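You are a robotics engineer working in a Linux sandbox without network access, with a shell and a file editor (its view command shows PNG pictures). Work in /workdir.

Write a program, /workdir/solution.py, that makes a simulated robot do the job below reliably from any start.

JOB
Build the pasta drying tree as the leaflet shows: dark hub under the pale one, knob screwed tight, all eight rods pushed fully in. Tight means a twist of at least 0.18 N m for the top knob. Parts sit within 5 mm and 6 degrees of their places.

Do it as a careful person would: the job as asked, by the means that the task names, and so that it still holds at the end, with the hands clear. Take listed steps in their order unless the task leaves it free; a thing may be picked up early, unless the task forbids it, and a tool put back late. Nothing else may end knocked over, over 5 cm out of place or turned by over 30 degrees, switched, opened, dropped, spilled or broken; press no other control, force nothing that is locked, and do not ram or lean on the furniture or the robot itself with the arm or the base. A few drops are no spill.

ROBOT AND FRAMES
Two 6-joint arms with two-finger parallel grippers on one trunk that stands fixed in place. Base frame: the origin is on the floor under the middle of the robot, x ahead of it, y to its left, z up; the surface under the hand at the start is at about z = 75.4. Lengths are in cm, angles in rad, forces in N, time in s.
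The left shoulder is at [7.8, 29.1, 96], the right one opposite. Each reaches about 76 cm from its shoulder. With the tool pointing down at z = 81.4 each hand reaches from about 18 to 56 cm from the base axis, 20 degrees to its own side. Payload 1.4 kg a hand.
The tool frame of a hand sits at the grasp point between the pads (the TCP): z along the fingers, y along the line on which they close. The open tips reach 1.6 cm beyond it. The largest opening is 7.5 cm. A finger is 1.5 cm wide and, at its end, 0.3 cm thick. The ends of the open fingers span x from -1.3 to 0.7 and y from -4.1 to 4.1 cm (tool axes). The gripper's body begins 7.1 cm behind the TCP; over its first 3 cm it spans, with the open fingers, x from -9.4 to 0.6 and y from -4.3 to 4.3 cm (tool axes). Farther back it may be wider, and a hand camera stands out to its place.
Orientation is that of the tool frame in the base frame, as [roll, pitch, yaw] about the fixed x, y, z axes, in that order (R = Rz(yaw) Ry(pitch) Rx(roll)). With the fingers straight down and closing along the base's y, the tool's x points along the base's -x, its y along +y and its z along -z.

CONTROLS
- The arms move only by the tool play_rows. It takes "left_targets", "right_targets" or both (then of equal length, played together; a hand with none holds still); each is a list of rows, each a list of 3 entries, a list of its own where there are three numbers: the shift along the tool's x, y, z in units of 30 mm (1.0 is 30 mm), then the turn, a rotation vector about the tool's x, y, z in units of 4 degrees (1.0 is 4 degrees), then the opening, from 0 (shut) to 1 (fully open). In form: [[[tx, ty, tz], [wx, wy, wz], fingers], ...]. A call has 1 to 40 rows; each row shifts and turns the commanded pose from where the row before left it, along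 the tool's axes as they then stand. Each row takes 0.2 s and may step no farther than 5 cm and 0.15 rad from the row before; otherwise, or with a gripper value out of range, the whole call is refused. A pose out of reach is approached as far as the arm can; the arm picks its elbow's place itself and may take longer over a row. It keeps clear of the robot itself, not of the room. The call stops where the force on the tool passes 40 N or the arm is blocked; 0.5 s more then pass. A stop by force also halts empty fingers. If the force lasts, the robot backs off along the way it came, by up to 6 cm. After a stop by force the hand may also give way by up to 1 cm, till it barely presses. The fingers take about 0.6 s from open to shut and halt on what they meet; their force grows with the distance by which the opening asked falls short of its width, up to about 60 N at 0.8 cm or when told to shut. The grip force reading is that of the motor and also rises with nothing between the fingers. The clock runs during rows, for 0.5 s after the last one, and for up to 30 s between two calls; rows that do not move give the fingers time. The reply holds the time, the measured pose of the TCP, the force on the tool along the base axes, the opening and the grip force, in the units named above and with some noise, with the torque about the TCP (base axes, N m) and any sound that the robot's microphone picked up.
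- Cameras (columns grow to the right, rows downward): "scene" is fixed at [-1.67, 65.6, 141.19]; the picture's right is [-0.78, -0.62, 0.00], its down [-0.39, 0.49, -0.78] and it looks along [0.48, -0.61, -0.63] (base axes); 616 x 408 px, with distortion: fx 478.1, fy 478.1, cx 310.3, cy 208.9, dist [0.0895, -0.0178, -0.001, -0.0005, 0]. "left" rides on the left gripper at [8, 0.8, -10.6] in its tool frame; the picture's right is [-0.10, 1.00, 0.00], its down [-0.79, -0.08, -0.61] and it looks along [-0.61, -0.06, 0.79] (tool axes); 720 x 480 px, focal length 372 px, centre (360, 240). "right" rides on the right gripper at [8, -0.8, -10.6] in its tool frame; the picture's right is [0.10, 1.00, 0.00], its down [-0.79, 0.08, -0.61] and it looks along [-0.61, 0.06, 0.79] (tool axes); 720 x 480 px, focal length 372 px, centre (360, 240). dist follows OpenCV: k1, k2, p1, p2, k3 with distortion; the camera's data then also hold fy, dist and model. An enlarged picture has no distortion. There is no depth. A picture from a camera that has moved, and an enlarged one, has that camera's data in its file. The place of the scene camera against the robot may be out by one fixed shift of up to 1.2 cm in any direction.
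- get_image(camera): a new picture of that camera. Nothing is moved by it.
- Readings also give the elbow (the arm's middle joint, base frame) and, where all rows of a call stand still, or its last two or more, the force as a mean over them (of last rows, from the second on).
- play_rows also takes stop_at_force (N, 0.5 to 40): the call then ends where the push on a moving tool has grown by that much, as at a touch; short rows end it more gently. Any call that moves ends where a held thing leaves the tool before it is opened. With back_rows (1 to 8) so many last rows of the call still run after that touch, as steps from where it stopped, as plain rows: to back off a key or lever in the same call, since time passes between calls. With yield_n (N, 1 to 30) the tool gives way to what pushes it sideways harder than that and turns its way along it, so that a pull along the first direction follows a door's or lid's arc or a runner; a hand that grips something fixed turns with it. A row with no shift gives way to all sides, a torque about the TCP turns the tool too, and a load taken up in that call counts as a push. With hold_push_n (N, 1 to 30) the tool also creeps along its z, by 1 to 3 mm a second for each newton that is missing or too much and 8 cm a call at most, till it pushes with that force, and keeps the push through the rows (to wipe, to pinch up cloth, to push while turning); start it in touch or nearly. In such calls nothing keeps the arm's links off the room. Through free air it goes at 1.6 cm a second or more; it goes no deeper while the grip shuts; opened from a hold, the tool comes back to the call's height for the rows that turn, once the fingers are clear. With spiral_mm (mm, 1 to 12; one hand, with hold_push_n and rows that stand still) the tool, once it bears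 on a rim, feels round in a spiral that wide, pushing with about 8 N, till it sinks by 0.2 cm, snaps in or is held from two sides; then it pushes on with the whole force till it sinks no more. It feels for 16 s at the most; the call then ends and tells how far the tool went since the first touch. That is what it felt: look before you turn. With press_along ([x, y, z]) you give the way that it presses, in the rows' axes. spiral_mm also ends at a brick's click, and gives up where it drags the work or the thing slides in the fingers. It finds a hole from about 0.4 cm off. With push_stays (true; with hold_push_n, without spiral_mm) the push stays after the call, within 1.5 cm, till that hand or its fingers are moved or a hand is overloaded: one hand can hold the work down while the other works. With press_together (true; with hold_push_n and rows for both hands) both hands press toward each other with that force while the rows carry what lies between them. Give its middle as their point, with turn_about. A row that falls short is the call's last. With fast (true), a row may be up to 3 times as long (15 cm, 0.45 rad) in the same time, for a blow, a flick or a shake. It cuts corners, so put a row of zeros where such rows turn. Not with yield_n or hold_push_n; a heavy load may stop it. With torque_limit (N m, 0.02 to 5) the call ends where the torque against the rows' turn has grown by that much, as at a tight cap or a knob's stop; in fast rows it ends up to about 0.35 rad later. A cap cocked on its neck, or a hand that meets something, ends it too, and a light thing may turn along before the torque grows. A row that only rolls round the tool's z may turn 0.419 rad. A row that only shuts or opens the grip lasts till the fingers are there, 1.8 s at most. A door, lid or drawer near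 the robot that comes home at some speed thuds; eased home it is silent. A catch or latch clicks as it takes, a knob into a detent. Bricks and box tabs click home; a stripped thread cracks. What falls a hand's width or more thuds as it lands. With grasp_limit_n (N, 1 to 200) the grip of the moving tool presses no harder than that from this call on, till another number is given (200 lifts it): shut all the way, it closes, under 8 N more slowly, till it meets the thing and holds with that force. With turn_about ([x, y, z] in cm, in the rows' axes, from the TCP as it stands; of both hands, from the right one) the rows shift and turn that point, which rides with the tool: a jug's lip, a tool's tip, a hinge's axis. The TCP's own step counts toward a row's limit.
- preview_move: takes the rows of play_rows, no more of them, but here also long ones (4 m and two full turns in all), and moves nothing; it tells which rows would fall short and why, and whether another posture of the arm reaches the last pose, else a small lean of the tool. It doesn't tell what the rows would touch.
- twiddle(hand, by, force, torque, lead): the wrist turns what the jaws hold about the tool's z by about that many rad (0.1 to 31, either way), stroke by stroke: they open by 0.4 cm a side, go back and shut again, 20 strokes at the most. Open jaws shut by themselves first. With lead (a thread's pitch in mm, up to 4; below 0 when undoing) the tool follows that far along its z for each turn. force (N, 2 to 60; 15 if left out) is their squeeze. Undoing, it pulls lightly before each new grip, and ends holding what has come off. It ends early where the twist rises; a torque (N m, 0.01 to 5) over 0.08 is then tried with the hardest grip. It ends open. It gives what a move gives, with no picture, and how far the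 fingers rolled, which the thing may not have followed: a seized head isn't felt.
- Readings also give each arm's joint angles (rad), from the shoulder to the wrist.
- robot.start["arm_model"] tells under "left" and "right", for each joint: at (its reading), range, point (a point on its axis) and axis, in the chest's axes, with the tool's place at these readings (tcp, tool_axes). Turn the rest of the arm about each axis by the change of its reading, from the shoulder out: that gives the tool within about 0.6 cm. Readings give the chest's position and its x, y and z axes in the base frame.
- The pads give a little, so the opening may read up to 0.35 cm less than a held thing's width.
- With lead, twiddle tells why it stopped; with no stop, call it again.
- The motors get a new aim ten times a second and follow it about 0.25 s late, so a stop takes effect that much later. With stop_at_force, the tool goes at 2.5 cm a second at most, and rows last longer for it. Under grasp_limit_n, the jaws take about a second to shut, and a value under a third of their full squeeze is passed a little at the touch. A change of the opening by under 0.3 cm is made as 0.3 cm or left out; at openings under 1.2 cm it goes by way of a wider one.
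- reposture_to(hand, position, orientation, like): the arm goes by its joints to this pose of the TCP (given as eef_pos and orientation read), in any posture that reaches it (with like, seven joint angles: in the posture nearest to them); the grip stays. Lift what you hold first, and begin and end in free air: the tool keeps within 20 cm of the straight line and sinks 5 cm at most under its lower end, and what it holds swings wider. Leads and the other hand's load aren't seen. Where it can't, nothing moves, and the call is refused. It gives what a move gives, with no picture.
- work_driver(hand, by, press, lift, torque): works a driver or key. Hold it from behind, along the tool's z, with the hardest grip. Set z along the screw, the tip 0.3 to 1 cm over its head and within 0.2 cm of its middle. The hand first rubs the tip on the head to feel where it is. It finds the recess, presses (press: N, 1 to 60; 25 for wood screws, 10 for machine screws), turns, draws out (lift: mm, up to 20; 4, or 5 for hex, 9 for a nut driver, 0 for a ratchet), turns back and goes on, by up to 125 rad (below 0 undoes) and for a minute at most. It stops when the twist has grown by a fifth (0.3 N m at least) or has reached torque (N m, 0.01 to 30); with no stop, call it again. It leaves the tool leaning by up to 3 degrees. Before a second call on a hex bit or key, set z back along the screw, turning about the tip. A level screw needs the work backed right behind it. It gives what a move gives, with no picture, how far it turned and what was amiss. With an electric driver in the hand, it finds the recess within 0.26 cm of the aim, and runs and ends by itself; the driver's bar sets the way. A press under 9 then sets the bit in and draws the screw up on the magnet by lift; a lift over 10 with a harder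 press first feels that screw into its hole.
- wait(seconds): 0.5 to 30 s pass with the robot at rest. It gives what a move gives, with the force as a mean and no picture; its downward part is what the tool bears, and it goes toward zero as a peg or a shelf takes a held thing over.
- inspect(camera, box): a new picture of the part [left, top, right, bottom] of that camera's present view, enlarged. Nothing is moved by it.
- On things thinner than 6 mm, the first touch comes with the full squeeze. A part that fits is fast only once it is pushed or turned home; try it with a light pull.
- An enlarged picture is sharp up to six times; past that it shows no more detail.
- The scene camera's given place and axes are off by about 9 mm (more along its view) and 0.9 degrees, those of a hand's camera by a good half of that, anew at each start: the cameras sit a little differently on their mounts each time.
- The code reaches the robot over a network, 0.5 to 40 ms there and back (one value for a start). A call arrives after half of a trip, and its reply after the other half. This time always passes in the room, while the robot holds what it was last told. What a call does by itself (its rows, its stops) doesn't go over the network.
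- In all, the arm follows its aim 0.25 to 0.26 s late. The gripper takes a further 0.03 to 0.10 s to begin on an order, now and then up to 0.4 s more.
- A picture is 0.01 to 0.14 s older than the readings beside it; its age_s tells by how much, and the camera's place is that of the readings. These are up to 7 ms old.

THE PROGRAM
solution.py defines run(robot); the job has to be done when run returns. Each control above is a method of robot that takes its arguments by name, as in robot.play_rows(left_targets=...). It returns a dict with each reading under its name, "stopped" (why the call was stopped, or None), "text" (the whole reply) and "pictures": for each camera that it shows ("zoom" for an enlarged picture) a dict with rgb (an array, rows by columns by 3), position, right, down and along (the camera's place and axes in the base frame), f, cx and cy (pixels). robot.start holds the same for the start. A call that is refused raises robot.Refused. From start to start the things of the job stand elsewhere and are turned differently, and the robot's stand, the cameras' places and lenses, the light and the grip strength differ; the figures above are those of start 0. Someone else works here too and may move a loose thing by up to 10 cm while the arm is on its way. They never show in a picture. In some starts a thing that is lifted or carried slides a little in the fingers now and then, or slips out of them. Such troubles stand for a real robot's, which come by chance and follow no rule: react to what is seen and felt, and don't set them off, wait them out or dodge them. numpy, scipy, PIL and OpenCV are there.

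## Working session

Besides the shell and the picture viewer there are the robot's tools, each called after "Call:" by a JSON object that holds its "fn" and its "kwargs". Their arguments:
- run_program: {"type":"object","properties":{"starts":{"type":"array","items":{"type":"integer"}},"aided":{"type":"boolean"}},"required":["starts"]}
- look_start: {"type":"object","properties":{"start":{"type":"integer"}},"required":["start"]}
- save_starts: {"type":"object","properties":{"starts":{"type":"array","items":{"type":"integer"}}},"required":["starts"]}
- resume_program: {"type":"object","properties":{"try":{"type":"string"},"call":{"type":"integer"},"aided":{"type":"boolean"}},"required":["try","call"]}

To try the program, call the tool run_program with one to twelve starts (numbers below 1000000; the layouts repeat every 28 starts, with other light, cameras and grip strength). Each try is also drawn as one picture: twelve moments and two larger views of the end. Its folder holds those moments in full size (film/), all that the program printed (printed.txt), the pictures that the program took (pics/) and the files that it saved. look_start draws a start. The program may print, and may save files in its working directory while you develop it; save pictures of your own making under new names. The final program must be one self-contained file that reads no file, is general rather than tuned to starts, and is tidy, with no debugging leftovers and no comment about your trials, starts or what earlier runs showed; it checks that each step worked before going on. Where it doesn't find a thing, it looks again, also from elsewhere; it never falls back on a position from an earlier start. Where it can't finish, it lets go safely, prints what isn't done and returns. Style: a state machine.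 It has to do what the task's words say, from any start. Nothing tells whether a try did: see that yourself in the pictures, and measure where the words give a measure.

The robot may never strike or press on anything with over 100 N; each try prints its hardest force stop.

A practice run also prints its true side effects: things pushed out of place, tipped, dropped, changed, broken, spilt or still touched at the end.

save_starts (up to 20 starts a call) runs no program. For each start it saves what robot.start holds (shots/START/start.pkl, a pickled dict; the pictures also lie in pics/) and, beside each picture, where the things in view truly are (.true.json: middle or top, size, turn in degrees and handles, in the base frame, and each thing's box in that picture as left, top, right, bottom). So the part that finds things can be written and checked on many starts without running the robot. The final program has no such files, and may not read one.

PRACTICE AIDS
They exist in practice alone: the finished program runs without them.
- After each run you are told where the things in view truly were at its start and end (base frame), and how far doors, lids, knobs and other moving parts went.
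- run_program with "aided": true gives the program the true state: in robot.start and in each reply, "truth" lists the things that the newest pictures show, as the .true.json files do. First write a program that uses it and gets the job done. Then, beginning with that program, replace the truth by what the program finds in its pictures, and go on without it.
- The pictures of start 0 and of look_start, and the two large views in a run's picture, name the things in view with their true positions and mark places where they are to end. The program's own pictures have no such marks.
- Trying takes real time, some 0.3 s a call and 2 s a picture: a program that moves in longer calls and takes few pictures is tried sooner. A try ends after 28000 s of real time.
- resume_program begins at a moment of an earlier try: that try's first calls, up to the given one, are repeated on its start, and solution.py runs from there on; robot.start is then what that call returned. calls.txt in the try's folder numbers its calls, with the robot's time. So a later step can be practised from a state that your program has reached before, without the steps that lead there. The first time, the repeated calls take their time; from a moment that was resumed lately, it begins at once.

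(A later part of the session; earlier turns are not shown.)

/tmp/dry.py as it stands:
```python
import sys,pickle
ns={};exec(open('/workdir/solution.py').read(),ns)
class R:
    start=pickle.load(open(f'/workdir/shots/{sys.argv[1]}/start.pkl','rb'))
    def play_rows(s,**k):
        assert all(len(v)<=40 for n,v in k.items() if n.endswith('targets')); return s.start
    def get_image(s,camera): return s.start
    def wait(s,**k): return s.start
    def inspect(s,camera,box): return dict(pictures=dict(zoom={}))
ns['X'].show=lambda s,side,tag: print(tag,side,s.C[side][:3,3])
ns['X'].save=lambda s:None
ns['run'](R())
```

```bash
cd /workdir && cat src/c_belief.py src/d_vision.py
```

```text
# ---------------------------------------------------------------- what is believed about where things are


class Belief:
    """One Gaussian over the errors of both arms' readings and of every thing's pose."""

    def __init__(self):
        self.x, self.cov = np.zeros(0), np.zeros((0, 0))

    def enrol(self, sigmas):
        slot = slice(len(self.x), len(self.x) + len(sigmas))
        self.x = np.r_[self.x, np.zeros(len(sigmas))]
        self.cov = block_diag(self.cov, np.diag(np.square(sigmas)))
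        return slot

    def fade(self, slot, keep, sigmas):
        """Keeps that share of what is known about the slot and adds fresh doubt."""
        self.x[slot] *= keep
        self.cov[slot] *= keep
        self.cov[:, slot] *= keep
        self.cov[slot, slot] += np.diag(np.square(sigmas))


class Frame:
    """An uncertain pose that rides on its parent frame."""

    def __init__(self, belief, name, shape=None):
        self.belief, self.name, self.shape = belief, name, shape
        self.slot = belief.enrol(np.zeros(6))
        self.parent = self.anchor = None

    def put(self, parent, local, cm, degrees):
        self.parent, self.anchor = parent, local
        self.belief.fade(self.slot, 0.0, spread(cm, degrees))

    def loosen(self, cm, degrees):
        self.anchor = self.local
        self.belief.x[self.slot] = 0
        self.belief.fade(self.slot, 1.0, spread(cm, degrees))

    @property
    def known(self):
        return self.anchor is not None

    @property
    def local(self):
        return nudge(self.anchor, self.belief.x[self.slot])

    @property
    def T(self):
        return self.local if self.parent is None else self.parent.T @ self.local

    def slope(self):
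        """The frame's nudge for a change of each of the belief's numbers."""
        J = np.zeros((6, len(self.belief.x))) if self.parent is None else carry(self.local) @ self.parent.slope()
        J[:, self.slot] += np.eye(6)
        return J


class Part(Frame):
    """A loose part: its colour, the ways it may lie on a level top, and whether it is round."""

    def __init__(self, belief, name, shape, colour, rests, is_round=False):
        super().__init__(belief, name, shape)
        self.colour, self.rests, self.turns = np.array(colour), rests, np.array([1, 1, 0 if is_round else 1])
        self.middle = (shape.corners.min(0) + shape.corners.max(0)) / 2


class Hand:
    """The true pose of a hand: the joints' readings, corrected for their errors as the cameras show them."""

    MIDDLE = np.array([0.0, 0.6, 1.5, 0.6, 1.57, 0.0])
    DRIFT = np.array([0.08, 0.08, 0.08, 0.12, 0.12, 0.12]) * DEG
    PLAY = 0.2 * DEG
    KILOGRAMS = np.array([[1.0], [0.8], [0.4], [0.7]]) * (np.arange(6) < np.array([[2], [3], [5], [6]]))

    def __init__(self, belief, side, q):
        self.belief, self.side, self.q = belief, side, q
        self.gap, self.slack = OPENING, np.zeros(6)
        zeros, gains = np.array([1.5, 2.5, 3, 3, 3, 4]) * DEG, np.full(6, 0.006)
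        sag, play = np.array([0, 0.08, 0.12, 0.4, 0.4, 0.4]) * DEG, np.array([0.15, 0.05, 0.05, 0.05, 0.1, 0.1]) * DEG
        self.joints = belief.enrol(np.r_[zeros, gains, sag, play, self.DRIFT])
        self.ends = belief.enrol(np.r_[spread(0.4, 0.3), spread(0.15, 0.4)])
        self.foot = shift(6.0, -30.0 * SIDE[side], 96.0)

    def turn_to(self, q):
        travel = q - self.q
        self.q, self.slack = q, np.clip(self.slack - travel / self.PLAY, -1, 1)
        keep = math.exp(-norm(travel) / 0.6 - 0.01)
        self.belief.fade(slice(self.joints.stop - 6, self.joints.stop), keep, self.DRIFT * math.sqrt(1 - keep ** 2))

    def error_terms(self, q):
        """For each joint: its zero, its gain, the weight that it bears, its play and its drift."""
        T, points, axes = chain(self.side, q)
        arms = np.array([points[2], points[3], points[4], apply(T, (-4.4, 0, -9))])[:, None] - points
        load = 0.098 * (self.KILOGRAMS * (arms[..., 0] * axes[:, 1] - arms[..., 1] * axes[:, 0])).sum(0)
        return np.array([np.ones(6), q - self.MIDDLE, load, self.slack, np.ones(6)])

    def true_angles(self, q):
        return q + (self.error_terms(q) * self.belief.x[self.joints].reshape(5, 6)).sum(0)

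    def end_errors(self):
        """How the arm's foot and its tool are off."""
        ends = self.belief.x[self.ends]
        return nudge(self.foot, ends[:6]) @ inv(self.foot), nudge(np.eye(4), ends[6:])

    def at(self, q):
        foot, tool = self.end_errors()
        return foot @ fk(self.side, self.true_angles(q)) @ tool

    def posture(self, T, room=0.0):
        """The readings at which the hand truly is at T, if it gets there with that much leeway."""
        foot, tool = self.end_errors()
        q = wanted = ik(self.side, inv(foot) @ T @ inv(tool))
        if wanted is None or leeway(wanted) < room - 0.15:
            return None
        for _ in range(2):
            q = q + wanted - self.true_angles(q)
        return q if leeway(q) >= room else None

    @property
    def T(self):
        return self.at(self.q)

    @property
    def shape(self):
        return hand_shape(round(self.gap, 1))

    def slope(self):
        J = np.zeros((6, len(self.belief.x)))
        true = self.true_angles(self.q)
        J[:, self.joints] = np.tile(jacobian(self.side, true), 5) * self.error_terms(self.q).ravel()
        J[:, self.ends] = np.hstack([carry(inv(self.foot) @ fk(self.side, true)), np.eye(6)])
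        return J


# ---------------------------------------------------------------- fitting the shapes' edges to pictures

SHAPE_DOUBT = spread(0.025, 0.15)
DEPTH_DOUBT = 0.003


def given_pose(picture):
    u, _, v = np.linalg.svd(np.c_[picture["right"], picture["down"], picture["along"]])
    return pose(u @ v, picture["position"])


class View:
    """A picture from a camera that is fixed at `mount` in a frame; `balls` may stand in its way."""

    def __init__(self, picture, frame, mount, balls=()):
        self.frame, self.mount, self.balls = frame, mount, np.reshape(balls, (-1, 4))
        self.rgb, self.f = picture["rgb"], picture["f"]
        self.centre = np.array([picture["cx"], picture["cy"]]) - 0.5
        self.size = np.array(self.rgb.shape[1::-1])
        if "dist" in picture:
            K = np.array([[self.f, 0, self.centre[0]], [0, self.f, self.centre[1]], [0, 0, 1]])
            self.rgb = cv2.undistort(self.rgb, K, np.array(picture["dist"]))

    def tone(self):
        """Brightness, warmth and greenness, on a log scale."""
        mix = np.array([[1, 1, 1], [2.5, 0, -2.5], [-1.5, 3, -1.5]], np.float32) / 3
        return cv2.GaussianBlur(np.log(self.rgb.astype(np.float32) + 25.0) @ mix.T, (0, 0), 0.8)

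    @property
    def T(self):
        return self.frame.T @ self.mount

    def pixels(self, P):
        """Where points in the camera's axes fall in the picture."""
        return self.centre + self.f * P[..., :2] / np.maximum(P[..., 2:], 0.5)

    def shows(self, P):
        uv = self.pixels(P)
        return (P[..., 2] > 1) & (uv > 5).all(-1) & (uv < self.size - 6).all(-1)

    def may_show(self, thing):
        P = apply(inv(self.T) @ thing.T, np.vstack([thing.shape.corners, thing.shape.points[:1]]))
        uv = self.pixels(P)
        return P[:, 2].max() > 1 and (uv.max(0) > -100).all() and (uv.min(0) < self.size + 100).all()

    def tones(self, points):
        uv = self.pixels(apply(inv(self.T), points)).round().astype(int).clip(0, self.size - 1)
        return self.tone[uv[:, 1], uv[:, 0]]

    def sees(self, points, things):
        seen = self.shows(apply(inv(self.T), points))
        seen[seen] = ~self.blocked(points[seen], things)
        return seen

    def blocked(self, points, things):
        """Which of these points (base frame) the things, the camera's own hand or the balls hide."""
        eye, hidden = self.T[:3, 3], np.zeros(len(points), bool)
        for thing in [self.frame] * (self.frame.shape is not None) + list(things):
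            into = inv(thing.T)
            margin = 0.12 if thing is self.frame else -0.02
            hidden |= thing.shape.hides(apply(into, eye), apply(into, points), margin)
        rays, centres = points - eye, self.balls[:, :3] - eye
        lengths, along = np.square(rays).sum(1)[:, None], rays @ centres.T
        t = np.clip(along / lengths, 0, 1)
        return hidden | (np.square(centres).sum(1) - 2 * t * along + t * t * lengths < self.balls[:, 3] ** 2).any(1)

    def outline(self, shapes, things, gap=7.0):
        """For each (shape, pose): its edge points in sight (own frame), their pixels and their normals."""
        into, found = inv(self.T), []
        for shape, T in shapes:
            M = into @ T
            eye = inv(M)[:3, 3]
            points, tangents = shape.edges(eye, gap / self.f)
            keep = self.shows(apply(M, points)) & ~shape.hides(eye, points, -0.02)
            found.append((M, points[keep], tangents[keep], apply(T, points[keep])))
        hidden = self.blocked(np.vstack([np.zeros((0, 3))] + [f[3] for f in found]), things)
        out = []
        for (M, points, tangents, _), gone in zip(found, np.split(hidden, np.cumsum([len(f[1]) for f in found], dtype=int))):
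            P, t = apply(M, points[~gone]), tangents[~gone] @ M[:3, :3].T
            along = t[:, :2] * P[:, 2:] - P[:, :2] * t[:, 2:]
            out.append((points[~gone], self.pixels(P), along[:, ::-1] * (1, -1) / (norm(along)[:, None] + 1e-9)))
        return out

    def peaks(self, uv, normals, reach):
        """Offsets of the picture's edges across each sample, and a weight for each (zero where there is none)."""
        across, total = np.arange(-reach - 2, reach + 3)[None, :, None] * normals[:, None], 0
        for s in (-3.0, -1.5, 0.0, 1.5, 3.0):
            grid = ((uv + s * normals[:, ::-1] * (1, -1))[:, None] + across).astype(np.float32)
            total = total + cv2.remap(self.tone, grid, None, cv2.INTER_CUBIC, borderMode=cv2.BORDER_REPLICATE)
        g = norm(total[:, 2:] - total[:, :-2]) / 10
        a, b, c = g[:, :-2], g[:, 1:-1], g[:, 2:]
        top = (b >= a) & (b > c)
        where = np.arange(-reach, reach + 1) + top * 0.5 * (a - c) / np.minimum(a - 2 * b + c, -1e-9)
        return where, top * b ** 2 / (b ** 2 + (0.008 + 0.15 * g.max(1, keepdims=True)) ** 2)

    def response(self):
        """For twelve directions, how clearly an edge runs across that direction, at half size."""
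        small = cv2.resize(self.tone, None, fx=0.5, fy=0.5, interpolation=cv2.INTER_AREA)
        gx, gy = [cv2.Sobel(small, cv2.CV_32F, *d, scale=0.125) for d in ((1, 0), (0, 1))]
        xx, xy, yy = (gx * gx).sum(2), (gx * gy).sum(2), (gy * gy).sum(2)
        maps = []
        for a in np.arange(12) * 15 * DEG:
            across = math.cos(a) ** 2 * xx + math.sin(2 * a) * xy + math.sin(a) ** 2 * yy
            e = np.maximum(3 * across - 2 * (xx + yy), 0) / (xx + yy + 0.02 ** 2)
            maps.append(cv2.GaussianBlur(e, (0, 0), 1.0) - 0.7 * cv2.GaussianBlur(e, (0, 0), 5.0))
        return np.pad(maps, ((0, 0), (1, 1), (1, 1)))

    def match(self, uv, normals, shifts):
        """How well an outline lies on the picture's edges when it is moved by each of the shifts."""
        bins = np.round(np.arctan2(normals[:, 1], normals[:, 0]) / (15 * DEG)).astype(int) % 12
        cells = np.round(uv / 2 + 0.75).astype(int) + np.round(shifts[:, None] / 2).astype(int)
        rows, columns = self.response.shape[1:]
        return self.response[bins, cells[..., 1].clip(0, rows - 1), cells[..., 0].clip(0, columns - 1)].sum(1)

    def relative(self, thing):
        """The thing's pose in the camera's axes, and its nudge there for a change of the belief."""
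        M = inv(self.T) @ thing.T
        return M, thing.slope() - carry(self.mount @ M) @ self.frame.slope()


class Fit:
    """A tentative change of the belief that lays the things' edges on those of a picture."""

    def __init__(self, belief, view, things, others=()):
        self.belief, self.view = belief, view
        self.things, self.others = [[t for t in some if view.may_show(t)] for some in (things, others)]
        self.prior = belief.x.copy()
        self.found, self.sought, self.cost, self.gain = {}, {}, 0.0, None

    def share(self, thing):
        return self.found.get(thing, 0.0) / max(self.sought.get(thing, 0), 1)

    def outlines(self, things):
        return self.view.outline([(t.shape, t.T) for t in things], self.things + self.others)

    def evidence(self, thing, samples, blur):
        """Normal equations for the thing's nudge against the camera, no surer than the shapes are."""
        (points, uv, normals, where, weight), view = samples, self.view
        M, A = view.relative(thing)
        P = apply(M, points)
        scale = view.f / P[:, 2:]
        miss = where - ((view.pixels(P) - uv) * normals).sum(1)[:, None]
        width = np.hypot(blur, 0.02 * scale)
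        w = weight * np.exp(-0.5 * (miss / width) ** 2)
        w /= (w.sum(1, keepdims=True) + 0.25) * (1.5 * width) ** 2
        self.found[thing] = (weight * (np.abs(miss) < np.hypot(1.5, 0.04 * scale))).max(1).sum()
        self.sought[thing] = len(points)
        pull = scale * np.c_[normals, -(normals * P[:, :2]).sum(1) / P[:, 2]] @ M[:3, :3]
        middle = points.mean(0)
        J = np.c_[pull, cross(points - middle, pull)]
        H, g = (J * w.sum(1, keepdims=True)).T @ J, J.T @ (w * miss).sum(1)
        depth = DEPTH_DOUBT * np.r_[P.mean(0) @ M[:3, :3], 0, 0, 0]
        soften = np.linalg.inv(np.eye(6) + H @ (np.diag(SHAPE_DOUBT ** 2) + np.outer(depth, depth)))
        return carry(shift(*middle)) @ A, soften @ H, soften @ g

    def refine(self, blurs):
        """Returns the support: edges found, less those missed and the surprise of the change."""
        belief = self.belief
        for blur in blurs:
            self.found, self.sought, self.gain = {}, {}, None
            sets = [(thing, (points, uv, normals, *self.view.peaks(uv, normals, int(2.5 * blur + 3))))
                    for thing, (points, uv, normals) in zip(self.things, self.outlines(self.things)) if len(points) > 3]
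            for _ in range(3 if sets else 0):
                A, H, g = zip(*[self.evidence(thing, samples, blur) for thing, samples in sets])
                A, H, g = np.vstack(A), block_diag(*H), np.concatenate(g)
                spill = belief.cov @ A.T
                weigh = np.linalg.inv(np.eye(len(g)) + H @ A @ spill)
                pull = weigh @ (g + H @ A @ (belief.x - self.prior))
                belief.x = self.prior + spill @ pull
                self.cost, self.gain = pull @ A @ spill @ pull, (spill, weigh @ H)
        return sum(self.found.values()) - 0.25 * sum(self.sought.values()) - 0.5 * self.cost

    def guesses(self, movers, count):
        """Beliefs under which the movers, slid and rolled across the picture, lie well on its edges."""
        belief, view, out = self.belief, self.view, []
        outlines = self.outlines(movers)
        lead, (points, _, _) = max(zip(movers, outlines), key=lambda pair: len(pair[1][0]))
        uv, normals = [np.vstack([o[k] for o in outlines]) for k in (1, 2)]
        if len(points) < 6:
            return out
        uv, normals = uv[::1 + len(uv) // 250], normals[::1 + len(uv) // 250]
        M, A = view.relative(lead)
        A, P = carry(shift(*points.mean(0))) @ A, apply(M, points.mean(0))
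        J = np.vstack([view.f / P[2] * np.c_[np.eye(2), -P[:2] / P[2]] @ M[:3, :3] @ A[:3], unit(P) @ M[:3, :3] @ A[3:]])
        S = J @ belief.cov @ J.T + np.diag([4.0, 4.0, 1e-5])
        reach, pivot = np.minimum(3 * np.sqrt(np.diag(S)), (130, 130, 0.3)), view.pixels(P)
        axes = [np.arange(-(r // 2), r // 2 + 1) * 2 for r in reach[:2]]
        shifts = np.stack(np.meshgrid(*axes), -1).reshape(-1, 2)
        step = 5.0 / norm(uv - pivot).mean()
        for roll in np.arange(-(reach[2] // step), reach[2] // step + 1) * step:
            R = rz(roll)[:2, :2]
            tries = level(shifts, roll)
            score = view.match(pivot + (uv - pivot) @ R.T, normals @ R.T, shifts)
            score = (score - 0.15 * (tries @ np.linalg.inv(S) * tries).sum(1)).reshape(len(axes[1]), -1)
            tops = np.flatnonzero(score >= cv2.dilate(score, np.ones((5, 5))))
            out += [(score.flat[i], tries[i]) for i in tops[np.argsort(-score.flat[tops])[:count]]]
        out.sort(key=lambda guess: -guess[0])
        apart = [d for score, d in out[:count] if score > 0.5 * out[0][0] and (norm(d[:2]) > 5 or d[2])]
        return [belief.x + belief.cov @ J.T @ np.linalg.solve(S, d) for d in apart]

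    def search(self, *groups, count=3):
        """Refines from the best first guesses for each group of things in turn."""
        starts, best = [self.belief.x], (-np.inf, self.belief.x)
        for movers in groups:
            self.belief.x = best[1]
            for x in starts + self.guesses(movers, count):
                self.belief.x = x
                best = max(best, (self.refine((6, 3.5, 2)), self.belief.x), key=lambda result: result[0])
            starts = []
        self.belief.x = best[1]
        return self.refine((2, 1.2, 1))

    def undo(self):
        self.belief.x = self.prior.copy()

    def commit(self):
        if self.gain is not None:
            spill, weigh = self.gain
            cov = self.belief.cov - spill @ weigh @ spill.T
            self.belief.cov = (cov + cov.T) / 2


def true_mount(side, picture):
    """Where the camera really sits on the hand, from the outline of the open fingers."""
    belief = Belief()
    camera, fingers = Frame(belief, "camera"), Frame(belief, "fingers", open_fingers_shape())
    camera.put(None, camera_mount(side), 0.5, 0.3)
    fingers.put(None, np.eye(4), 0, 0)
    fit, results = Fit(belief, View(picture, camera, np.eye(4)), [fingers]), []
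    for depth in (-0.7, 0.0, 0.7):
        belief.x = fit.prior + depth * (np.arange(12) == 2)
        results.append((fit.search([fingers]), camera.T))
    return max(results, key=lambda result: result[0])[1]
```

```bash
cd /workdir && cat src/e_plan.py src/f_arm.py
```

```text
# ---------------------------------------------------------------- keeping clear

LEVERS = np.array([45.0, 45.0, 35.0, 24.0, 19.0, 12.0])


def placed(T, balls):
    return np.c_[apply(T, balls[:, :3]), balls[:, 3]]


class Room:
    """The bulk of some (shape, pose) pairs and of some balls."""

    def __init__(self, shapes, balls=()):
        blocks = [(inv(T @ place)[:3], size) for shape, T in shapes for place, size in shape.blocks]
        self.into, self.sizes = [np.array(column) for column in zip(*blocks)]
        self.balls = np.reshape(balls, (-1, 4))

    def clearance(self, balls):
        P = np.abs(self.into[:, :, :3] @ balls[:, :3].T + self.into[:, :, 3:]) - self.sizes[:, :3, None]
        flat = np.hypot(np.maximum(P[:, 0], 0), np.maximum(P[:, 1], 0)) + np.minimum(P[:, :2].max(1), 0)
        flat -= self.sizes[:, 3:]
        apart = np.hypot(np.maximum(flat, 0), np.maximum(P[:, 2], 0)) + np.minimum(np.maximum(flat, P[:, 2]), 0)
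        least = (apart - balls[:, 3]).min()
        if len(self.balls):
            a, b = balls[:, :3], self.balls[:, :3]
            apart = np.sqrt(np.abs(np.square(a).sum(1)[:, None] + np.square(b).sum(1) - 2 * a @ b.T))
            least = min(least, (apart - balls[:, 3:] - self.balls[:, 3]).min())
        return least


def travel(a, b):
    return norm((a - b) * LEVERS)


def route(start, goal, rest, clearance, margin, rng):
    """Postures from start to goal between which the clearance keeps the margin, or None."""
    ends = [(q, clearance(q) - 0.15) for q in (start, goal)]

    def spare(q):
        if leeway(q) < min(0.03, leeway(start), leeway(goal)) - 0.001:
            return -1.0
        return clearance(q) - min([margin] + [c + 0.12 * travel(q, end) for end, c in ends])

    def passable(a, b):
        t, length = 0.0, travel(a, b)
        while t < length:
            room = spare(a + (b - a) * t / length)
            if room < 0:
                return False
            t += max(0.8, 0.6 * room)
        return True

    nodes, checked = [start, goal], {}
    for attempt in range(10):
        points = np.array(nodes)
        costs = travel(points[:, None], points) + 3.0
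        while True:
            for (i, j), fine in checked.items():
                costs[i, j] = costs[j, i] = costs[i, j] if fine else np.inf
            distances, before = dijkstra(costs, indices=1, return_predecessors=True)
            if np.isinf(distances[0]):
                break
            path = [0]
            while path[-1] != 1:
                path.append(before[path[-1]])
            for i, j in zip(path, path[1:]):
                if (i, j) not in checked:
                    checked[i, j] = passable(nodes[i], nodes[j])
                if not checked[i, j]:
                    break
            else:
                return [nodes[i] for i in path]
        for _ in range(24):
            q = rng.dirichlet((0.5, 0.5, 0.3)) @ (start, goal, rest) + rng.normal(size=6) * (4 + 1.5 * attempt) / LEVERS
            if spare(q) > 0.3:
                nodes.append(q)
    return None


# ---------------------------------------------------------------- driving the arms

FRICTION = np.array([0.17, 0.33, 0.25, 0.25, 0.27, 0.2]) * DEG
MARBLE, DARK, PALE = (0.42, 0.21, -0.02), (-0.55, 0.41, -0.07), (0.0, 0.56, 0.02)


def upright(period, step):
    return [rz(a * DEG) for a in range(0, period, step)]


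def lying(period, step):
    return [R @ ry(90 * DEG) for R in upright(period, step)]


class Trouble(Exception):
    """A step did not work."""


def read_posture(reply, side):
    """The joint angles, sharpened by the finer reading of the tool's pose."""
    q = np.delete(reply[side + "_joint angles"], 2)
    T = pose(Rotation.from_euler("xyz", reply[side + "_orientation"]).as_matrix(), reply[side + "_eef_pos"])
    trust = np.array([0.04, 0.04, 0.04, 0.8, 0.8, 0.8])
    J = jacobian(side, q) * trust[:, None]
    return q + np.linalg.solve(J.T @ J + np.eye(6), J.T @ (trust * offset(fk(side, q), T)))


class Arm(Hand):
    """One arm: what it was last told, how far its joints trail that, and what it holds."""

    def __init__(self, rig, side):
        super().__init__(rig.belief, side, read_posture(rig.reply, side))
        self.rig, self.aimed, self.opening, self.held = rig, self.q.copy(), 1.0, None
        self.trail, self.way = np.array([-FRICTION, FRICTION]), np.zeros(6)
        self.mount = true_mount(side, rig.reply["pictures"][side])
        self.rest = ik(side, pose(aim(0, 25), (27, -31 * SIDE[side], 101)))

    def reading(self, name):
        return np.array(self.rig.reply[f"{self.side}_{name}"])

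    def balls(self, q, gap=None):
        hand = hand_balls(round(self.gap if gap is None else gap, 1))
        return np.vstack([placed(self.at(q), hand), arm_balls(self.side, q)])

    def bulk(self, q):
        load = [placed(self.at(q) @ self.held.local, self.held.shape.balls)] if self.held else []
        return np.vstack([self.balls(q)] + load)

    def rows(self, postures):
        rows = []
        for q in postures:
            d = offset(fk(self.side, self.aimed), fk(self.side, q))
            rows.append([(d[:3] / 3).tolist(), (d[3:] / (4 * DEG)).tolist(), self.opening])
            self.aimed = q
        return rows

    def play(self, postures, **options):
        """Commands these postures, one a row; returns why the robot stopped early, if it did."""
        for i in range(0, len(postures), 40):
            stopped = self.rig.call("play_rows", **{self.side + "_targets": self.rows(postures[i:i + 40])}, **options)
            if stopped:
                self.aimed, self.way = self.q.copy(), np.zeros(6)
                return stopped
        return None

    def led(self, postures):
        """Commands that lead each joint by as much as friction makes it trail."""
        lead, last, commands = self.aimed - self.q, self.q, []
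        for q in postures:
            way = np.sign(q - last) * (np.abs(q - last) * LEVERS > 0.025)
            turned = (way != 0) & (way != self.way)
            lead = np.where(turned, np.where(way > 0, self.trail[1], self.trail[0]), lead)
            last, self.way = np.where(way != 0, q, last), np.where(way != 0, way, self.way)
            commands.append(last + lead.clip(self.trail[0] - FRICTION, self.trail[1] + FRICTION))
        return commands

    def follow(self, postures, free=True):
        before = self.q
        stopped = self.play(self.led(postures))
        if stopped:
            raise Trouble(f"the {self.side} arm was stopped: {stopped}")
        for joint in np.flatnonzero((self.q - before) * self.way > 0.15 * DEG) if free else ():
            edge = int(self.way[joint] > 0), joint
            self.trail[edge] += 0.5 * np.clip(self.aimed[joint] - self.q[joint] - self.trail[edge], -0.01, 0.01)

    def paced(self, corners):
        """Rows along straight lines between postures, slow at both ends."""
        rows = [corners[0]]
        for a, b in zip(corners, corners[1:]):
            t, length = 0.0, travel(a, b)
            while t < length:
                speed = np.abs(jacobian(self.side, rows[-1]) @ (b - a) / length)
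                step = min(3.6 / norm(speed[:3]), 0.115 / (norm(speed[3:]) + 1e-9), 6.0)
                t = min(length, t + min(step, 1.5 + 0.6 * t, 0.7 + 0.5 * (length - t)))
                rows.append(a + (b - a) * t / length)
        return rows[1:] or corners[-1:]

    def postures(self, poses):
        postures = [self.posture(T) for T in poses]
        if any(q is None for q in postures):
            raise Trouble(f"a place is out of the {self.side} arm's reach")
        return postures

    def slide(self, T, step=1.2, free=True):
        """Goes to T in a straight line."""
        self.follow(self.postures(between(self.T, T, step)), free)

    def settle(self, T, point=(0, 0, 0), within=0.06):
        """Corrects the hand till that point of it is where T has it."""
        for _ in range(5):
            if norm(apply(self.T, point) - apply(T, point)) < within and norm(offset(self.T, T)[3:]) < 0.5 * DEG:
                return
            self.slide(T)

    def go(self, goal, margin=2.0):
        """Goes to a posture by a way that keeps clear of everything."""
        room = self.rig.room(self)
        corners = route(self.q, goal, self.rest, lambda q: room.clearance(self.bulk(q)), margin, self.rig.rng)
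        if corners is None:
            raise Trouble(f"no clear way for the {self.side} arm")
        self.follow(self.paced(corners))

    def open_to(self, gap):
        self.opening = min(1.0, gap / OPENING)
        self.play([self.aimed])

    def shut(self, newtons=200):
        self.opening = 0.0
        self.play([self.aimed], grasp_limit_n=newtons)


class Rig:
    """The robot with its cameras, and the things that it knows of."""

    def __init__(self, robot):
        self.robot, self.reply, self.belief = robot, robot.start, Belief()
        self.rng = np.random.default_rng(1)
        self.arms = [Arm(self, side) for side in SIDE]
        self.left, self.right = self.arms
        self.tripod = Frame(self.belief, "scene camera")
        self.tripod.put(None, given_pose(robot.start["pictures"]["scene"]), 1.0, 0.7)
        self.surroundings = surroundings_shape()
        self.board = Frame(self.belief, "board", board_shape())
        self.base = Part(self.belief, "base", base_shape(), MARBLE, upright(90, 15))
        self.post = Part(self.belief, "post", post_shape(), PALE, lying(360, 4))
        self.hubs = [Part(self.belief, name, hub_shape(twist * DEG), colour, upright(90, 10) + lying(180, 15))
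                     for name, twist, colour in (("dark hub", 0, DARK), ("pale hub", 45, PALE))]
        self.knob = Part(self.belief, "knob", knob_shape(), DARK, [np.eye(3), DOWN] + lying(360, 30), True)
        self.rods = [Part(self.belief, f"rod {k + 1}", rod_shape(), PALE, lying(180, 5), True) for k in range(8)]

    @property
    def things(self):
        return [t for t in (self.board, self.base, self.post, *self.hubs, self.knob, *self.rods) if t.known]

    def other(self, arm):
        return self.left if arm is self.right else self.right

    def call(self, control, **arguments):
        try:
            self.reply = getattr(self.robot, control)(**arguments)
        except self.robot.Refused as refusal:
            raise Trouble(f"the robot refused: {refusal}")
        for arm in self.arms:
            arm.turn_to(read_posture(self.reply, arm.side))
            arm.gap = float(arm.reading("finger_gap"))
        return self.reply["stopped"]

    def room(self, arm, but=(), alone=False):
        """What the arm has to keep clear of; `alone` leaves the other arm out."""
        other = self.other(arm)
        shapes = [(t.shape, t.T) for t in self.things if t is not arm.held and t not in but]
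        return Room(shapes + [(self.surroundings, self.board.T)], () if alone else other.balls(other.q))

    def view(self, arm, picture=None, around=None):
        """A picture from an arm's camera or (None) the scene's, enlarged around some points if given."""
        name = arm.side if arm else "scene"
        frame, mount = (arm, arm.mount) if arm else (self.tripod, np.eye(4))
        if picture is None and around is not None:
            first = self.robot.start["pictures"][name]
            P, size = apply(inv(frame.T @ mount), around), np.array(first["rgb"].shape[1::-1])
            uv = ((first["cx"], first["cy"]) + first["f"] * P[:, :2] / np.maximum(P[:, 2:], 1)).clip(0, size)
            half = size * np.clip(((np.ptp(uv, axis=0) + 30) / size).max(), 0.25, 1) / 2
            middle = ((uv.min(0) + uv.max(0)) / 2).clip(half, size - half)
            picture = self.robot.inspect(camera=name, box=[*map(float, middle - half), *map(float, middle + half)])
            picture = picture["pictures"]["zoom"]
        elif picture is None:
            picture = self.robot.get_image(camera=name)["pictures"][name]
        return View(picture, frame, mount, np.vstack([a.balls(a.q) for a in self.arms if a is not arm]))
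```

```bash
cd /workdir && cat src/g_look.py dev/harness.py dev/x1.py build.sh dev/dry.py
```

```text
# ---------------------------------------------------------------- finding things

BOARD_TONE, TONE_DOUBT = np.array([4.8, -0.17, 0.04]), np.array([0.3, 0.11, 0.035])
SEEN, MISSED = 0.6, 0.45


def grid(x0, x1, y0, y1, step):
    return np.stack(np.meshgrid(np.arange(x0, x1, step), np.arange(y0, y1, step), indexing="ij"), -1).reshape(-1, 2)


class Scout(Rig):
    """Keeps the belief true by looking."""

    def rough_board(self, views):
        """The board's pose from where the pictures are blue."""
        points, blue = level(grid(0, 128, -64, 64, 1.0), BOARD_Z), np.zeros(128 * 128, np.float32)
        for view in views:
            warmth = view.tones(points)[:, 1]
            blue += view.sees(points, []) * ((warmth < -0.06) - 0.5 * (warmth > 0.15) - 0.15)
        blue, best = blue.reshape(128, 128), (-np.inf, None)
        for yaw in np.arange(-90, 90, 3) * DEG:
            inside = (np.abs(grid(-42, 43, -42, 43, 1.0) @ rz(yaw)[:2, :2]) < (16, 38)).all(1)
            score = cv2.filter2D(blue, -1, inside.reshape(85, 85).astype(np.float32), borderType=cv2.BORDER_CONSTANT)
            best = max(best, (score.max(), pose(rz(yaw), points[score.argmax()])), key=lambda pair: pair[0])
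        return best[1]

    def find_board(self, views):
        """Fits the board, with the rods on their racks and the post in its stand, and so checks the cameras."""
        self.board.put(None, self.rough_board(views), (2.5, 2.5, 0.4), (0.05, 0.05, 3))
        self.post.put(self.board, STAND, 0.05, 0.5)
        for rod, notch in zip(self.rods, NOTCHES):
            rod.put(self.board, notch, (0.02, 0.04, 0.3), 0.15 * rod.turns)
        fitted = []
        for view in views + views:
            if view not in fitted:
                fit = Fit(self.belief, view, self.things)
                fit.search(fit.things, count=5)
                if sum(fit.found.values()) > max(120, SEEN * sum(fit.sought.values())):
                    fit.commit()
                    fitted.append(view)
                else:
                    fit.undo()
        return fitted

    def examine(self, view, *targets):
        """Fits a picture; what it plainly does not show as believed is left out. Returns the targets seen."""
        fit = Fit(self.belief, view, self.things)
        fit.search(*[[t] for t in targets if t in fit.things] or [fit.things])
        shares = {t: fit.share(t) for t in fit.things if fit.sought.get(t, 0) >= 10}
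        doubted = [t for t, share in shares.items() if share < MISSED]
        if doubted:
            fit.things, fit.others = [t for t in fit.things if t not in doubted], doubted
            fit.refine((2, 1.2, 1))
        if fit.gain is None or fit.cost > 150:
            fit.undo()
            return []
        fit.commit()
        return [t for t in targets if shares.get(t, 0) > SEEN]

    def likeness(self, view, part, points):
        """How much the picture has the part's colour at these points; the board serves as the measure."""
        samples = apply(self.board.T, level(grid(-14, 15, -36, 37, 2.0), 0.05))
        samples = samples[view.sees(samples, self.things)]
        measure = np.median(view.tones(samples), axis=0) if len(samples) > 20 else BOARD_TONE
        return np.exp(-0.5 * np.square((view.tones(points) - measure - part.colour) / TONE_DOUBT).sum(1))

    def ground(self, xy):
        """The height of what lies under these places, in the board's frame."""
        z = np.where((np.abs(xy) < (16, 38)).all(1), 0.0, -BOARD_THICK)
        return np.where(norm(xy - self.base.local[:2, 3]) < 8.8, 2.6, z) if self.base.known else z

    def candidates(self, view, part, area):
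        """Poses on the board or the table at which the part would look much like the picture, best first."""
        xy, board, into, out = grid(*area, 0.4), self.board.T, inv(view.T), []
        ground = self.ground(xy)
        for height, rests in itertools.groupby(part.rests, lambda R: np.ptp(part.shape.corners @ R[2]).round(1) / 2):
            rests, places = list(rests), level(xy, ground + height)
            like = self.likeness(view, part, apply(board, places + (0, 0, 0.5 * height * (height < 2))))
            if part is self.base:
                like = np.mean([self.likeness(view, part, apply(board, places + R[0] * 5.5)) for R in upright(360, 45)], 0)
            keep = np.flatnonzero(like > 0.2)
            keep = keep[view.sees(apply(board, places[keep]), self.things)]
            tiles = np.floor(xy[keep] / 4) @ (1000, 1)
            for tile in np.unique(tiles):
                cells = keep[tiles == tile]
                uv = view.pixels(apply(into @ board, places[cells]))
                poses = [pose(R, places[cells[len(cells) // 2]] - R @ part.middle) for R in rests]
                outlines = view.outline([(part.shape, board @ T) for T in poses], self.things, 6.0)
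                for R, (_, at, normals) in zip(rests, outlines):
                    if len(at) > 9:
                        score = view.match(at, normals, uv - uv[len(cells) // 2]) / (len(at) + 10) + 0.15 * like[cells]
                        out.append((score.max(), pose(R, places[cells[score.argmax()]] - R @ part.middle)))
        return [T for _, T in sorted(out, key=lambda pair: -pair[0])]

    def spot(self, view, part, area=(-22, 26, -44, 44)):
        """Seeks a part whose place is not known in an area (x, x, y, y) of the board's frame."""
        part.anchor, tried, best = None, [], (0.0, None)
        doubt = ((0.5, 0.5, 0.02), (0.05, 0.05, 10)) if part is self.base else (0.5, 12 * part.turns)
        for T in self.candidates(view, part, area):
            if sum(norm(T[:3, 3] - other[:3, 3]) < 2 for other in tried) < 4 and len(tried) < 10:
                tried.append(T)
                part.put(self.board, T, *doubt)
                fit = Fit(self.belief, view, [part], [t for t in self.things if t is not part])
                fit.refine((4, 2.5, 1.5, 1))
                inside = apply(part.T, part.shape.balls[:, :3])
                merit = fit.found.get(part, 0) / (fit.sought.get(part, 0) + 5) - 0.005 * fit.cost
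                if merit > max(best[0], SEEN) and self.likeness(view, part, inside).mean() > 0.15:
                    best = (merit, part.local)
                fit.undo()
        part.anchor = None
        if best[1] is not None:
            part.put(self.board, best[1], *doubt)
            self.examine(view, part)
        return part.known

    def look(self, arm, *targets, around=None):
        """Examines a picture that is enlarged around these points, or else around the targets."""
        if around is None and targets:
            around = np.vstack([apply(t.T, 1.2 * t.shape.corners) for t in targets])
        return self.examine(self.view(arm, around=around), *targets)

    def vantage(self, arm, points, distance, dip=50, but=()):
        """A posture from which the arm's camera sees these points well, looking down by about `dip` degrees."""
        middle, room, now, options = points.mean(0), self.room(arm), arm.q, []
        ahead = math.atan2(*(middle - arm.foot[:3, 3])[1::-1]) / DEG
        ray = np.array([0.0, -math.sin(17 * DEG), math.cos(17 * DEG)])
        for turn, more, farther, roll in itertools.product(range(-75, 76, 15), range(-30, 31, 10), (0, 4, 9), (0, -35, 35)):
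            R = rz((ahead + turn) * DEG) @ ry((dip + more + 90) * DEG) @ rz((90 + roll) * DEG) @ rx(-17 * DEG)
            T = pose(R, middle - R @ ray * (distance + farther)) @ inv(arm.mount)
            cost = (turn / 60) ** 2 + (more / 20) ** 2 + farther / 6 + abs(roll) / 60
            if all(norm(T[:3, 3] - tried) > 7 for tried in but):
                options.append((cost, T))
        best, things, other = (np.inf, None), self.things, self.other(arm)
        for cost, T in sorted(options, key=lambda option: option[0]):
            q = arm.posture(T, 0.06) if cost < best[0] else None
            if q is not None and room.clearance(arm.bulk(q)) > 2.0:
                arm.q = q
                view = View(self.robot.start["pictures"][arm.side], arm, arm.mount, other.balls(other.q))
                toward = points + 0.1 * (view.T[:3, 3] - points)
                best = min(best, (cost + 8 * (1 - view.sees(toward, things).mean()), q), key=lambda pair: pair[0])
                arm.q = now
        if best[1] is None:
            raise Trouble(f"the {arm.side} camera has no place to look from")
        return best[1]


# ---- development harness (never part of the final program)
import pickle, time, os, sys, glob, traceback
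np.set_printoptions(precision=2,suppress=True,linewidth=220)
def dg(d): return np.r_[d[:3],d[3:]/DEG]
LOG=[];CALLS=[0];T0=time.time()
def overlay(view,things):
    im=view.rgb.copy()
    for _,uv,n in view.outline([(t.shape,t.T) for t in things],things):
        if not len(uv): continue
        w,wt=view.peaks(uv,n,3); ok=(wt*(abs(w)<1.5)).max(1)>0.4
        for (u,v),o in zip(uv,ok): cv2.circle(im,(int(u*16),int(v*16)),20,(0,255,0) if o else (255,0,0),-1,cv2.LINE_AA,4)
    return im
class Tap:
    def __init__(s,robot): s.robot=robot;s.start=robot.start;s.Refused=robot.Refused;s.truth={t['name']:t for t in robot.start.get('truth') or []}
    def __getattr__(s,name):
        f=getattr(s.robot,name)
        def g(**k):
            CALLS[0]+=1
            r=f(**k);s.last=r
            if r.get('truth'): s.all=r['truth'];s.truth.update({t['name']:t for t in r['truth']})
            return r
        return g
def extra(r): return ' | '.join(l for l in r['text'].split('\n') if l and not l.startswith(('left_','right_','chest','clock','left joints','right joints')))
_call=Rig.call
def call(self,control,**k):
    st=_call(self,control,**k);r=self.reply
    for a in self.arms:
        if a.side+'_targets' in k or k.get('hand')==a.side or control=='wait':
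            n=len(k.get(a.side+'_targets',[]))
            print(f"  #{CALLS[0]} t{r['clock']:.1f} {a.side[0].upper()} {control[:4]} n{n} p{a.T[:3,3]} lag{(a.aimed-a.q)/DEG} F{a.reading('ft_force')} M{a.reading('torque')} g{a.gap} {float(a.reading('gripper_force')):.0f}",{x:y for x,y in k.items() if not x.endswith('targets')} or '',st or '',extra(r))
    LOG.append(dict(call=CALLS[0],control=control,args=k,reply={x:y for x,y in r.items() if x!='pictures'},q=[a.q for a in self.arms],aimed=[a.aimed for a in self.arms],T=[a.T for a in self.arms]))
    return st
Rig.call=call
_examine=Scout.examine
def examine(self,view,*targets):
    before={t:inv(view.T)@t.T for t in targets};Tb=inv(self.board.T)@view.frame.T;x0=self.belief.x.copy()
    out=_examine(self,view,*targets)
    f=Fit(self.belief,view,self.things);x=self.belief.x.copy();f.refine((1,));self.belief.x=x
    name=getattr(view.frame,'side','scene')
    print(f"  #{CALLS[0]} look {name} f{view.f:.0f} hand{dg(offset(Tb,inv(self.board.T)@view.frame.T))}",' '.join(f"{t.name}:{f.found[t]:.0f}/{f.sought[t]}" for t in f.sought),'|',' '.join(f"{t.name}{'' if t in out else '(NO)'}{dg(offset(before[t],inv(view.T)@t.T))}" for t in targets))
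    cv2.imwrite(f'v{CALLS[0]:04d}_{name}.jpg',overlay(view,self.things)[...,::-1],[1,80])
    LOG.append(dict(call=CALLS[0],control='look',side=name,q=[a.q for a in self.arms],T=inv(self.board.T)@view.frame.T,things={t.name:inv(self.board.T)@t.T for t in self.things},sought={t.name:n for t,n in f.sought.items()}))
    return out
Scout.examine=examine
def snapshot(g,tag):
    """Remembers the state as of the latest call (which must be one that returns readings)."""
    g.call('wait',seconds=0.5)
    d=dict(x=g.belief.x,cov=g.belief.cov,start={k:v for k,v in g.robot.start.items() if k!='truth'},calls=CALLS[0],clock=g.reply['clock'])
    frames=[g.tripod,g.board,g.base,g.post,*g.hubs,g.knob,*g.rods];ids={id(f):i for i,f in enumerate(frames+g.arms)}
    def enc(v):
        if id(v) in ids: return ('@',ids[id(v)])
        if isinstance(v,(list,tuple,set)): return type(v)(enc(x) for x in v)
        if isinstance(v,dict): return {enc(k):enc(x) for k,x in v.items()}
        return v
    skip=('belief','shape','rig','robot','rests','reply','surroundings','arms','hubs','rods','colour','turns','middle')
    d['state']=[{k:enc(v) for k,v in vars(f).items() if k not in skip and not callable(v)} for f in frames+g.arms+[g]]
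    pickle.dump(d,open(f'snap_{tag}.pkl','wb'));print(f'SNAP {tag} call {CALLS[0]} clock {g.reply["clock"]}')
def restore(cls,robot,path):
    d=pickle.load(open(path,'rb'));now=robot.start;robot.start=d['start'];g=cls(robot);g.belief.x,g.belief.cov=d['x'],d['cov'];CALLS[0]=d['calls']
    frames=[g.tripod,g.board,g.base,g.post,*g.hubs,g.knob,*g.rods]+g.arms
    def dec(v):
        if isinstance(v,tuple) and len(v)==2 and isinstance(v[0],str) and v[0]=='@': return frames[v[1]]
        if isinstance(v,(list,tuple,set)): return type(v)(dec(x) for x in v)
        if isinstance(v,dict): return {dec(k):dec(x) for k,x in v.items()}
        return v
    for f,st in zip(frames+[g],d['state']): vars(f).update({k:dec(v) for k,v in st.items()})
    print('restored; clock',d['clock'],now['clock']);g.call('wait',seconds=0.5);return g
def run(robot):
    try: experiment(Tap(robot))
    except Exception: traceback.print_exc(file=sys.stdout)
    finally:
        pickle.dump(LOG,open('log.pkl','wb'));print('wall %.0f cpu %.0f calls %d'%(time.time()-T0,time.process_time(),CALLS[0]))
def cloud(T,half): return apply(T,box(-half,half,-half,half,0,0)[::2].tolist()+[[0,0,0]])
def begin(robot):
    g=Scout(robot);V=[g.view(a,robot.start['pictures'][a.side if a else 'scene']) for a in (None,g.left,g.right)]
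    ok=g.find_board(V);print('board',g.board.T[:3,3],len(ok))
    g.base.put(g.board,shift(1),(.3,.3,.02),(.05,.05,3))
    for h,y in zip(g.hubs,(23,32.5)): h.put(g.board,shift(10,y,1.4),(.3,.3,.02),(.1,.1,3))
    k=robot.truth['top knob']['centre'];p=robot.truth['square post']['centre']
    g.knob.put(g.board,shift(k[0]-p[0]+10,k[1]-p[1]-32,k[2]-76.6),.3,(5,5,0))
    for a in g.arms:
        T=fk(a.side,a.q);g.call('reposture_to',hand=a.side,position=T[:3,3].tolist(),orientation=Rotation.from_matrix(T[:3,:3]).as_euler('xyz').tolist(),like=np.insert(a.q,2,0).tolist());a.aimed=ik(a.side,T)
    for a in g.arms: a.go(a.rest);g.look(a)
    return g
def experiment(robot):
    g=begin(robot);L,R=g.arms
    for a in (R,L):
        a.go(g.vantage(a,cloud(g.base.T@shift(z=4.7),2.4),22));g.look(a);g.look(a,g.base,around=cloud(g.base.T@shift(z=4),4))
        if a is R: a.go(a.rest)
    G=pose(aim(0,75),(0,0,13));R.open_to(4.5)
    R.go(R.posture(g.post.T@G@shift(z=-6)));g.look(R,g.post)
    R.slide(g.post.T@G);R.settle(g.post.T@G);g.look(R,g.post);R.settle(g.post.T@G)
    R.shut();g.post.put(R,inv(R.T)@g.post.T,.1,1);R.held=g.post;g.look(R,g.post)
    for k in range(4): R.slide(moved(R.T,(0,0,(.5,1,1.5,2.5)[k])),free=False)
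    g.look(R,g.post);print('in hand',dg(offset(inv(G),g.post.local)))
    seats=[g.base.T@pose(rz(k*90*DEG),(0,0,4.7+1.0)) for k in range(4)]
    k=max(range(4),key=lambda k:-9 if (q:=R.posture(seats[k]@inv(g.post.local))) is None else leeway(q))
    S=pose(rz(k*90*DEG),(0,0,4.7));want=lambda h:g.base.T@S@shift(z=h)@inv(g.post.local)
    R.go(R.posture(want(3)));R.slide(want(1))
    pts=np.vstack([cloud(g.base.T@shift(z=4.7),2.4),cloud(g.base.T@shift(z=7),1)])
    L.go(g.vantage(L,pts,20,35))
    for i in range(3):
        R.settle(want(.6),g.post.local[:3,3]);g.look(L,g.post,g.base,around=np.vstack([pts,cloud(g.base.T@shift(z=11),1)]));print('err',dg(offset(g.base.T@S,g.post.T)))
        if i==0: g.look(R,g.post)
    snapshot(g,'above')
    for h in (.2,-.2,-.6,-1,-1.4,-1.8,-2.2,-2.6,-3.0,-3.4,-3.8,-4.2):
        before=offset(g.base.T@S,g.post.T)[2]
        R.slide(want(h),free=False);print('h',h,dg(offset(g.base.T@S,g.post.T)))
        if offset(g.base.T@S,g.post.T)[2]>h+.3: break
    g.post.loosen(.1,.5);g.look(L,g.post,g.base,around=pts);g.look(R,g.post);print('seat',dg(offset(g.base.T@S,g.post.T)),robot.truth['square post'])
    A=fk('right',R.aimed)
    for d in (.2,.4,.6,.8,1.0,1.2):
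        if R.play([ik('right',moved(A,(0,0,-d)))]): break
        print('push',d,dg(offset(g.base.T@S,g.post.T)))
    g.post.loosen(.1,.5);g.look(L,g.post,g.base,around=pts);g.look(R,g.post);print('seat',dg(offset(g.base.T@S,g.post.T)),robot.truth['square post'])
    R.play([R.q]);snapshot(g,'seated')
#!/bin/bash
# build.sh [experiment files...]: with none, the final program
cd /workdir
if [ $# -eq 0 ]; then cat src/*.py > solution.py; else cat src/*.py dev/harness.py $(for x in "$@"; do echo dev/$x.py; done) > solution.py; fi
python3 -m py_compile solution.py && wc -l solution.py
"""Dry run of solution.py with an ideal arm and no new pictures."""
import sys,pickle,json,glob,os
os.makedirs('/tmp/dry',exist_ok=True);os.chdir('/tmp/dry')
ns={};exec(compile(open('/workdir/solution.py').read(),'solution.py','exec'),ns);globals().update({k:ns[k] for k in 'np fk ik nudge DEG Rotation pose'.split()})
n=sys.argv[1]
class R:
    class Refused(Exception): pass
    def __init__(s):
        s.start=pickle.load(open(f'/workdir/shots/{n}/start.pkl','rb'));s.start['truth']=[t for f in glob.glob(f'/workdir/shots/{n}/pics/*.true.json') for t in json.load(open(f))['things']]
        s.r=dict(s.start,text='');s.T={k:fk(k,np.delete(s.r[k+'_joint angles'],2)) for k in ('left','right')}
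    def out(s):
        for k,T in s.T.items(): s.r[k+'_eef_pos']=T[:3,3];s.r[k+'_orientation']=Rotation.from_matrix(T[:3,:3]).as_euler('xyz');s.r[k+'_joint angles']=np.insert(ik(k,T),2,0)
        return dict(s.r)
    def play_rows(s,**k):
        for side in s.T:
            rows=k.get(side+'_targets',[]);assert len(rows)<=40
            for t,w,g in rows:
                d=np.r_[np.array(t)*3,np.array(w)*4*DEG];assert np.linalg.norm(d[:3])<=5 and np.linalg.norm(d[3:])<=.15,d
                s.T[side]=nudge(s.T[side],d);s.r[side+'_finger_gap']=max(g*7.5,1.0)
            s.r['clock']+=len(rows)*.2+.25
        return s.out()
    def reposture_to(s,hand,position,orientation,like=None): s.T[hand]=pose(Rotation.from_euler('xyz',orientation).as_matrix(),position);return s.out()
    def wait(s,**k): return s.out()
    def get_image(s,camera): return s.start
    def inspect(s,camera,box): return dict(pictures=dict(zoom=s.start['pictures'][camera]))
ns['Scout'].examine=lambda s,v,*t:list(t)
ns['run'](R())
```

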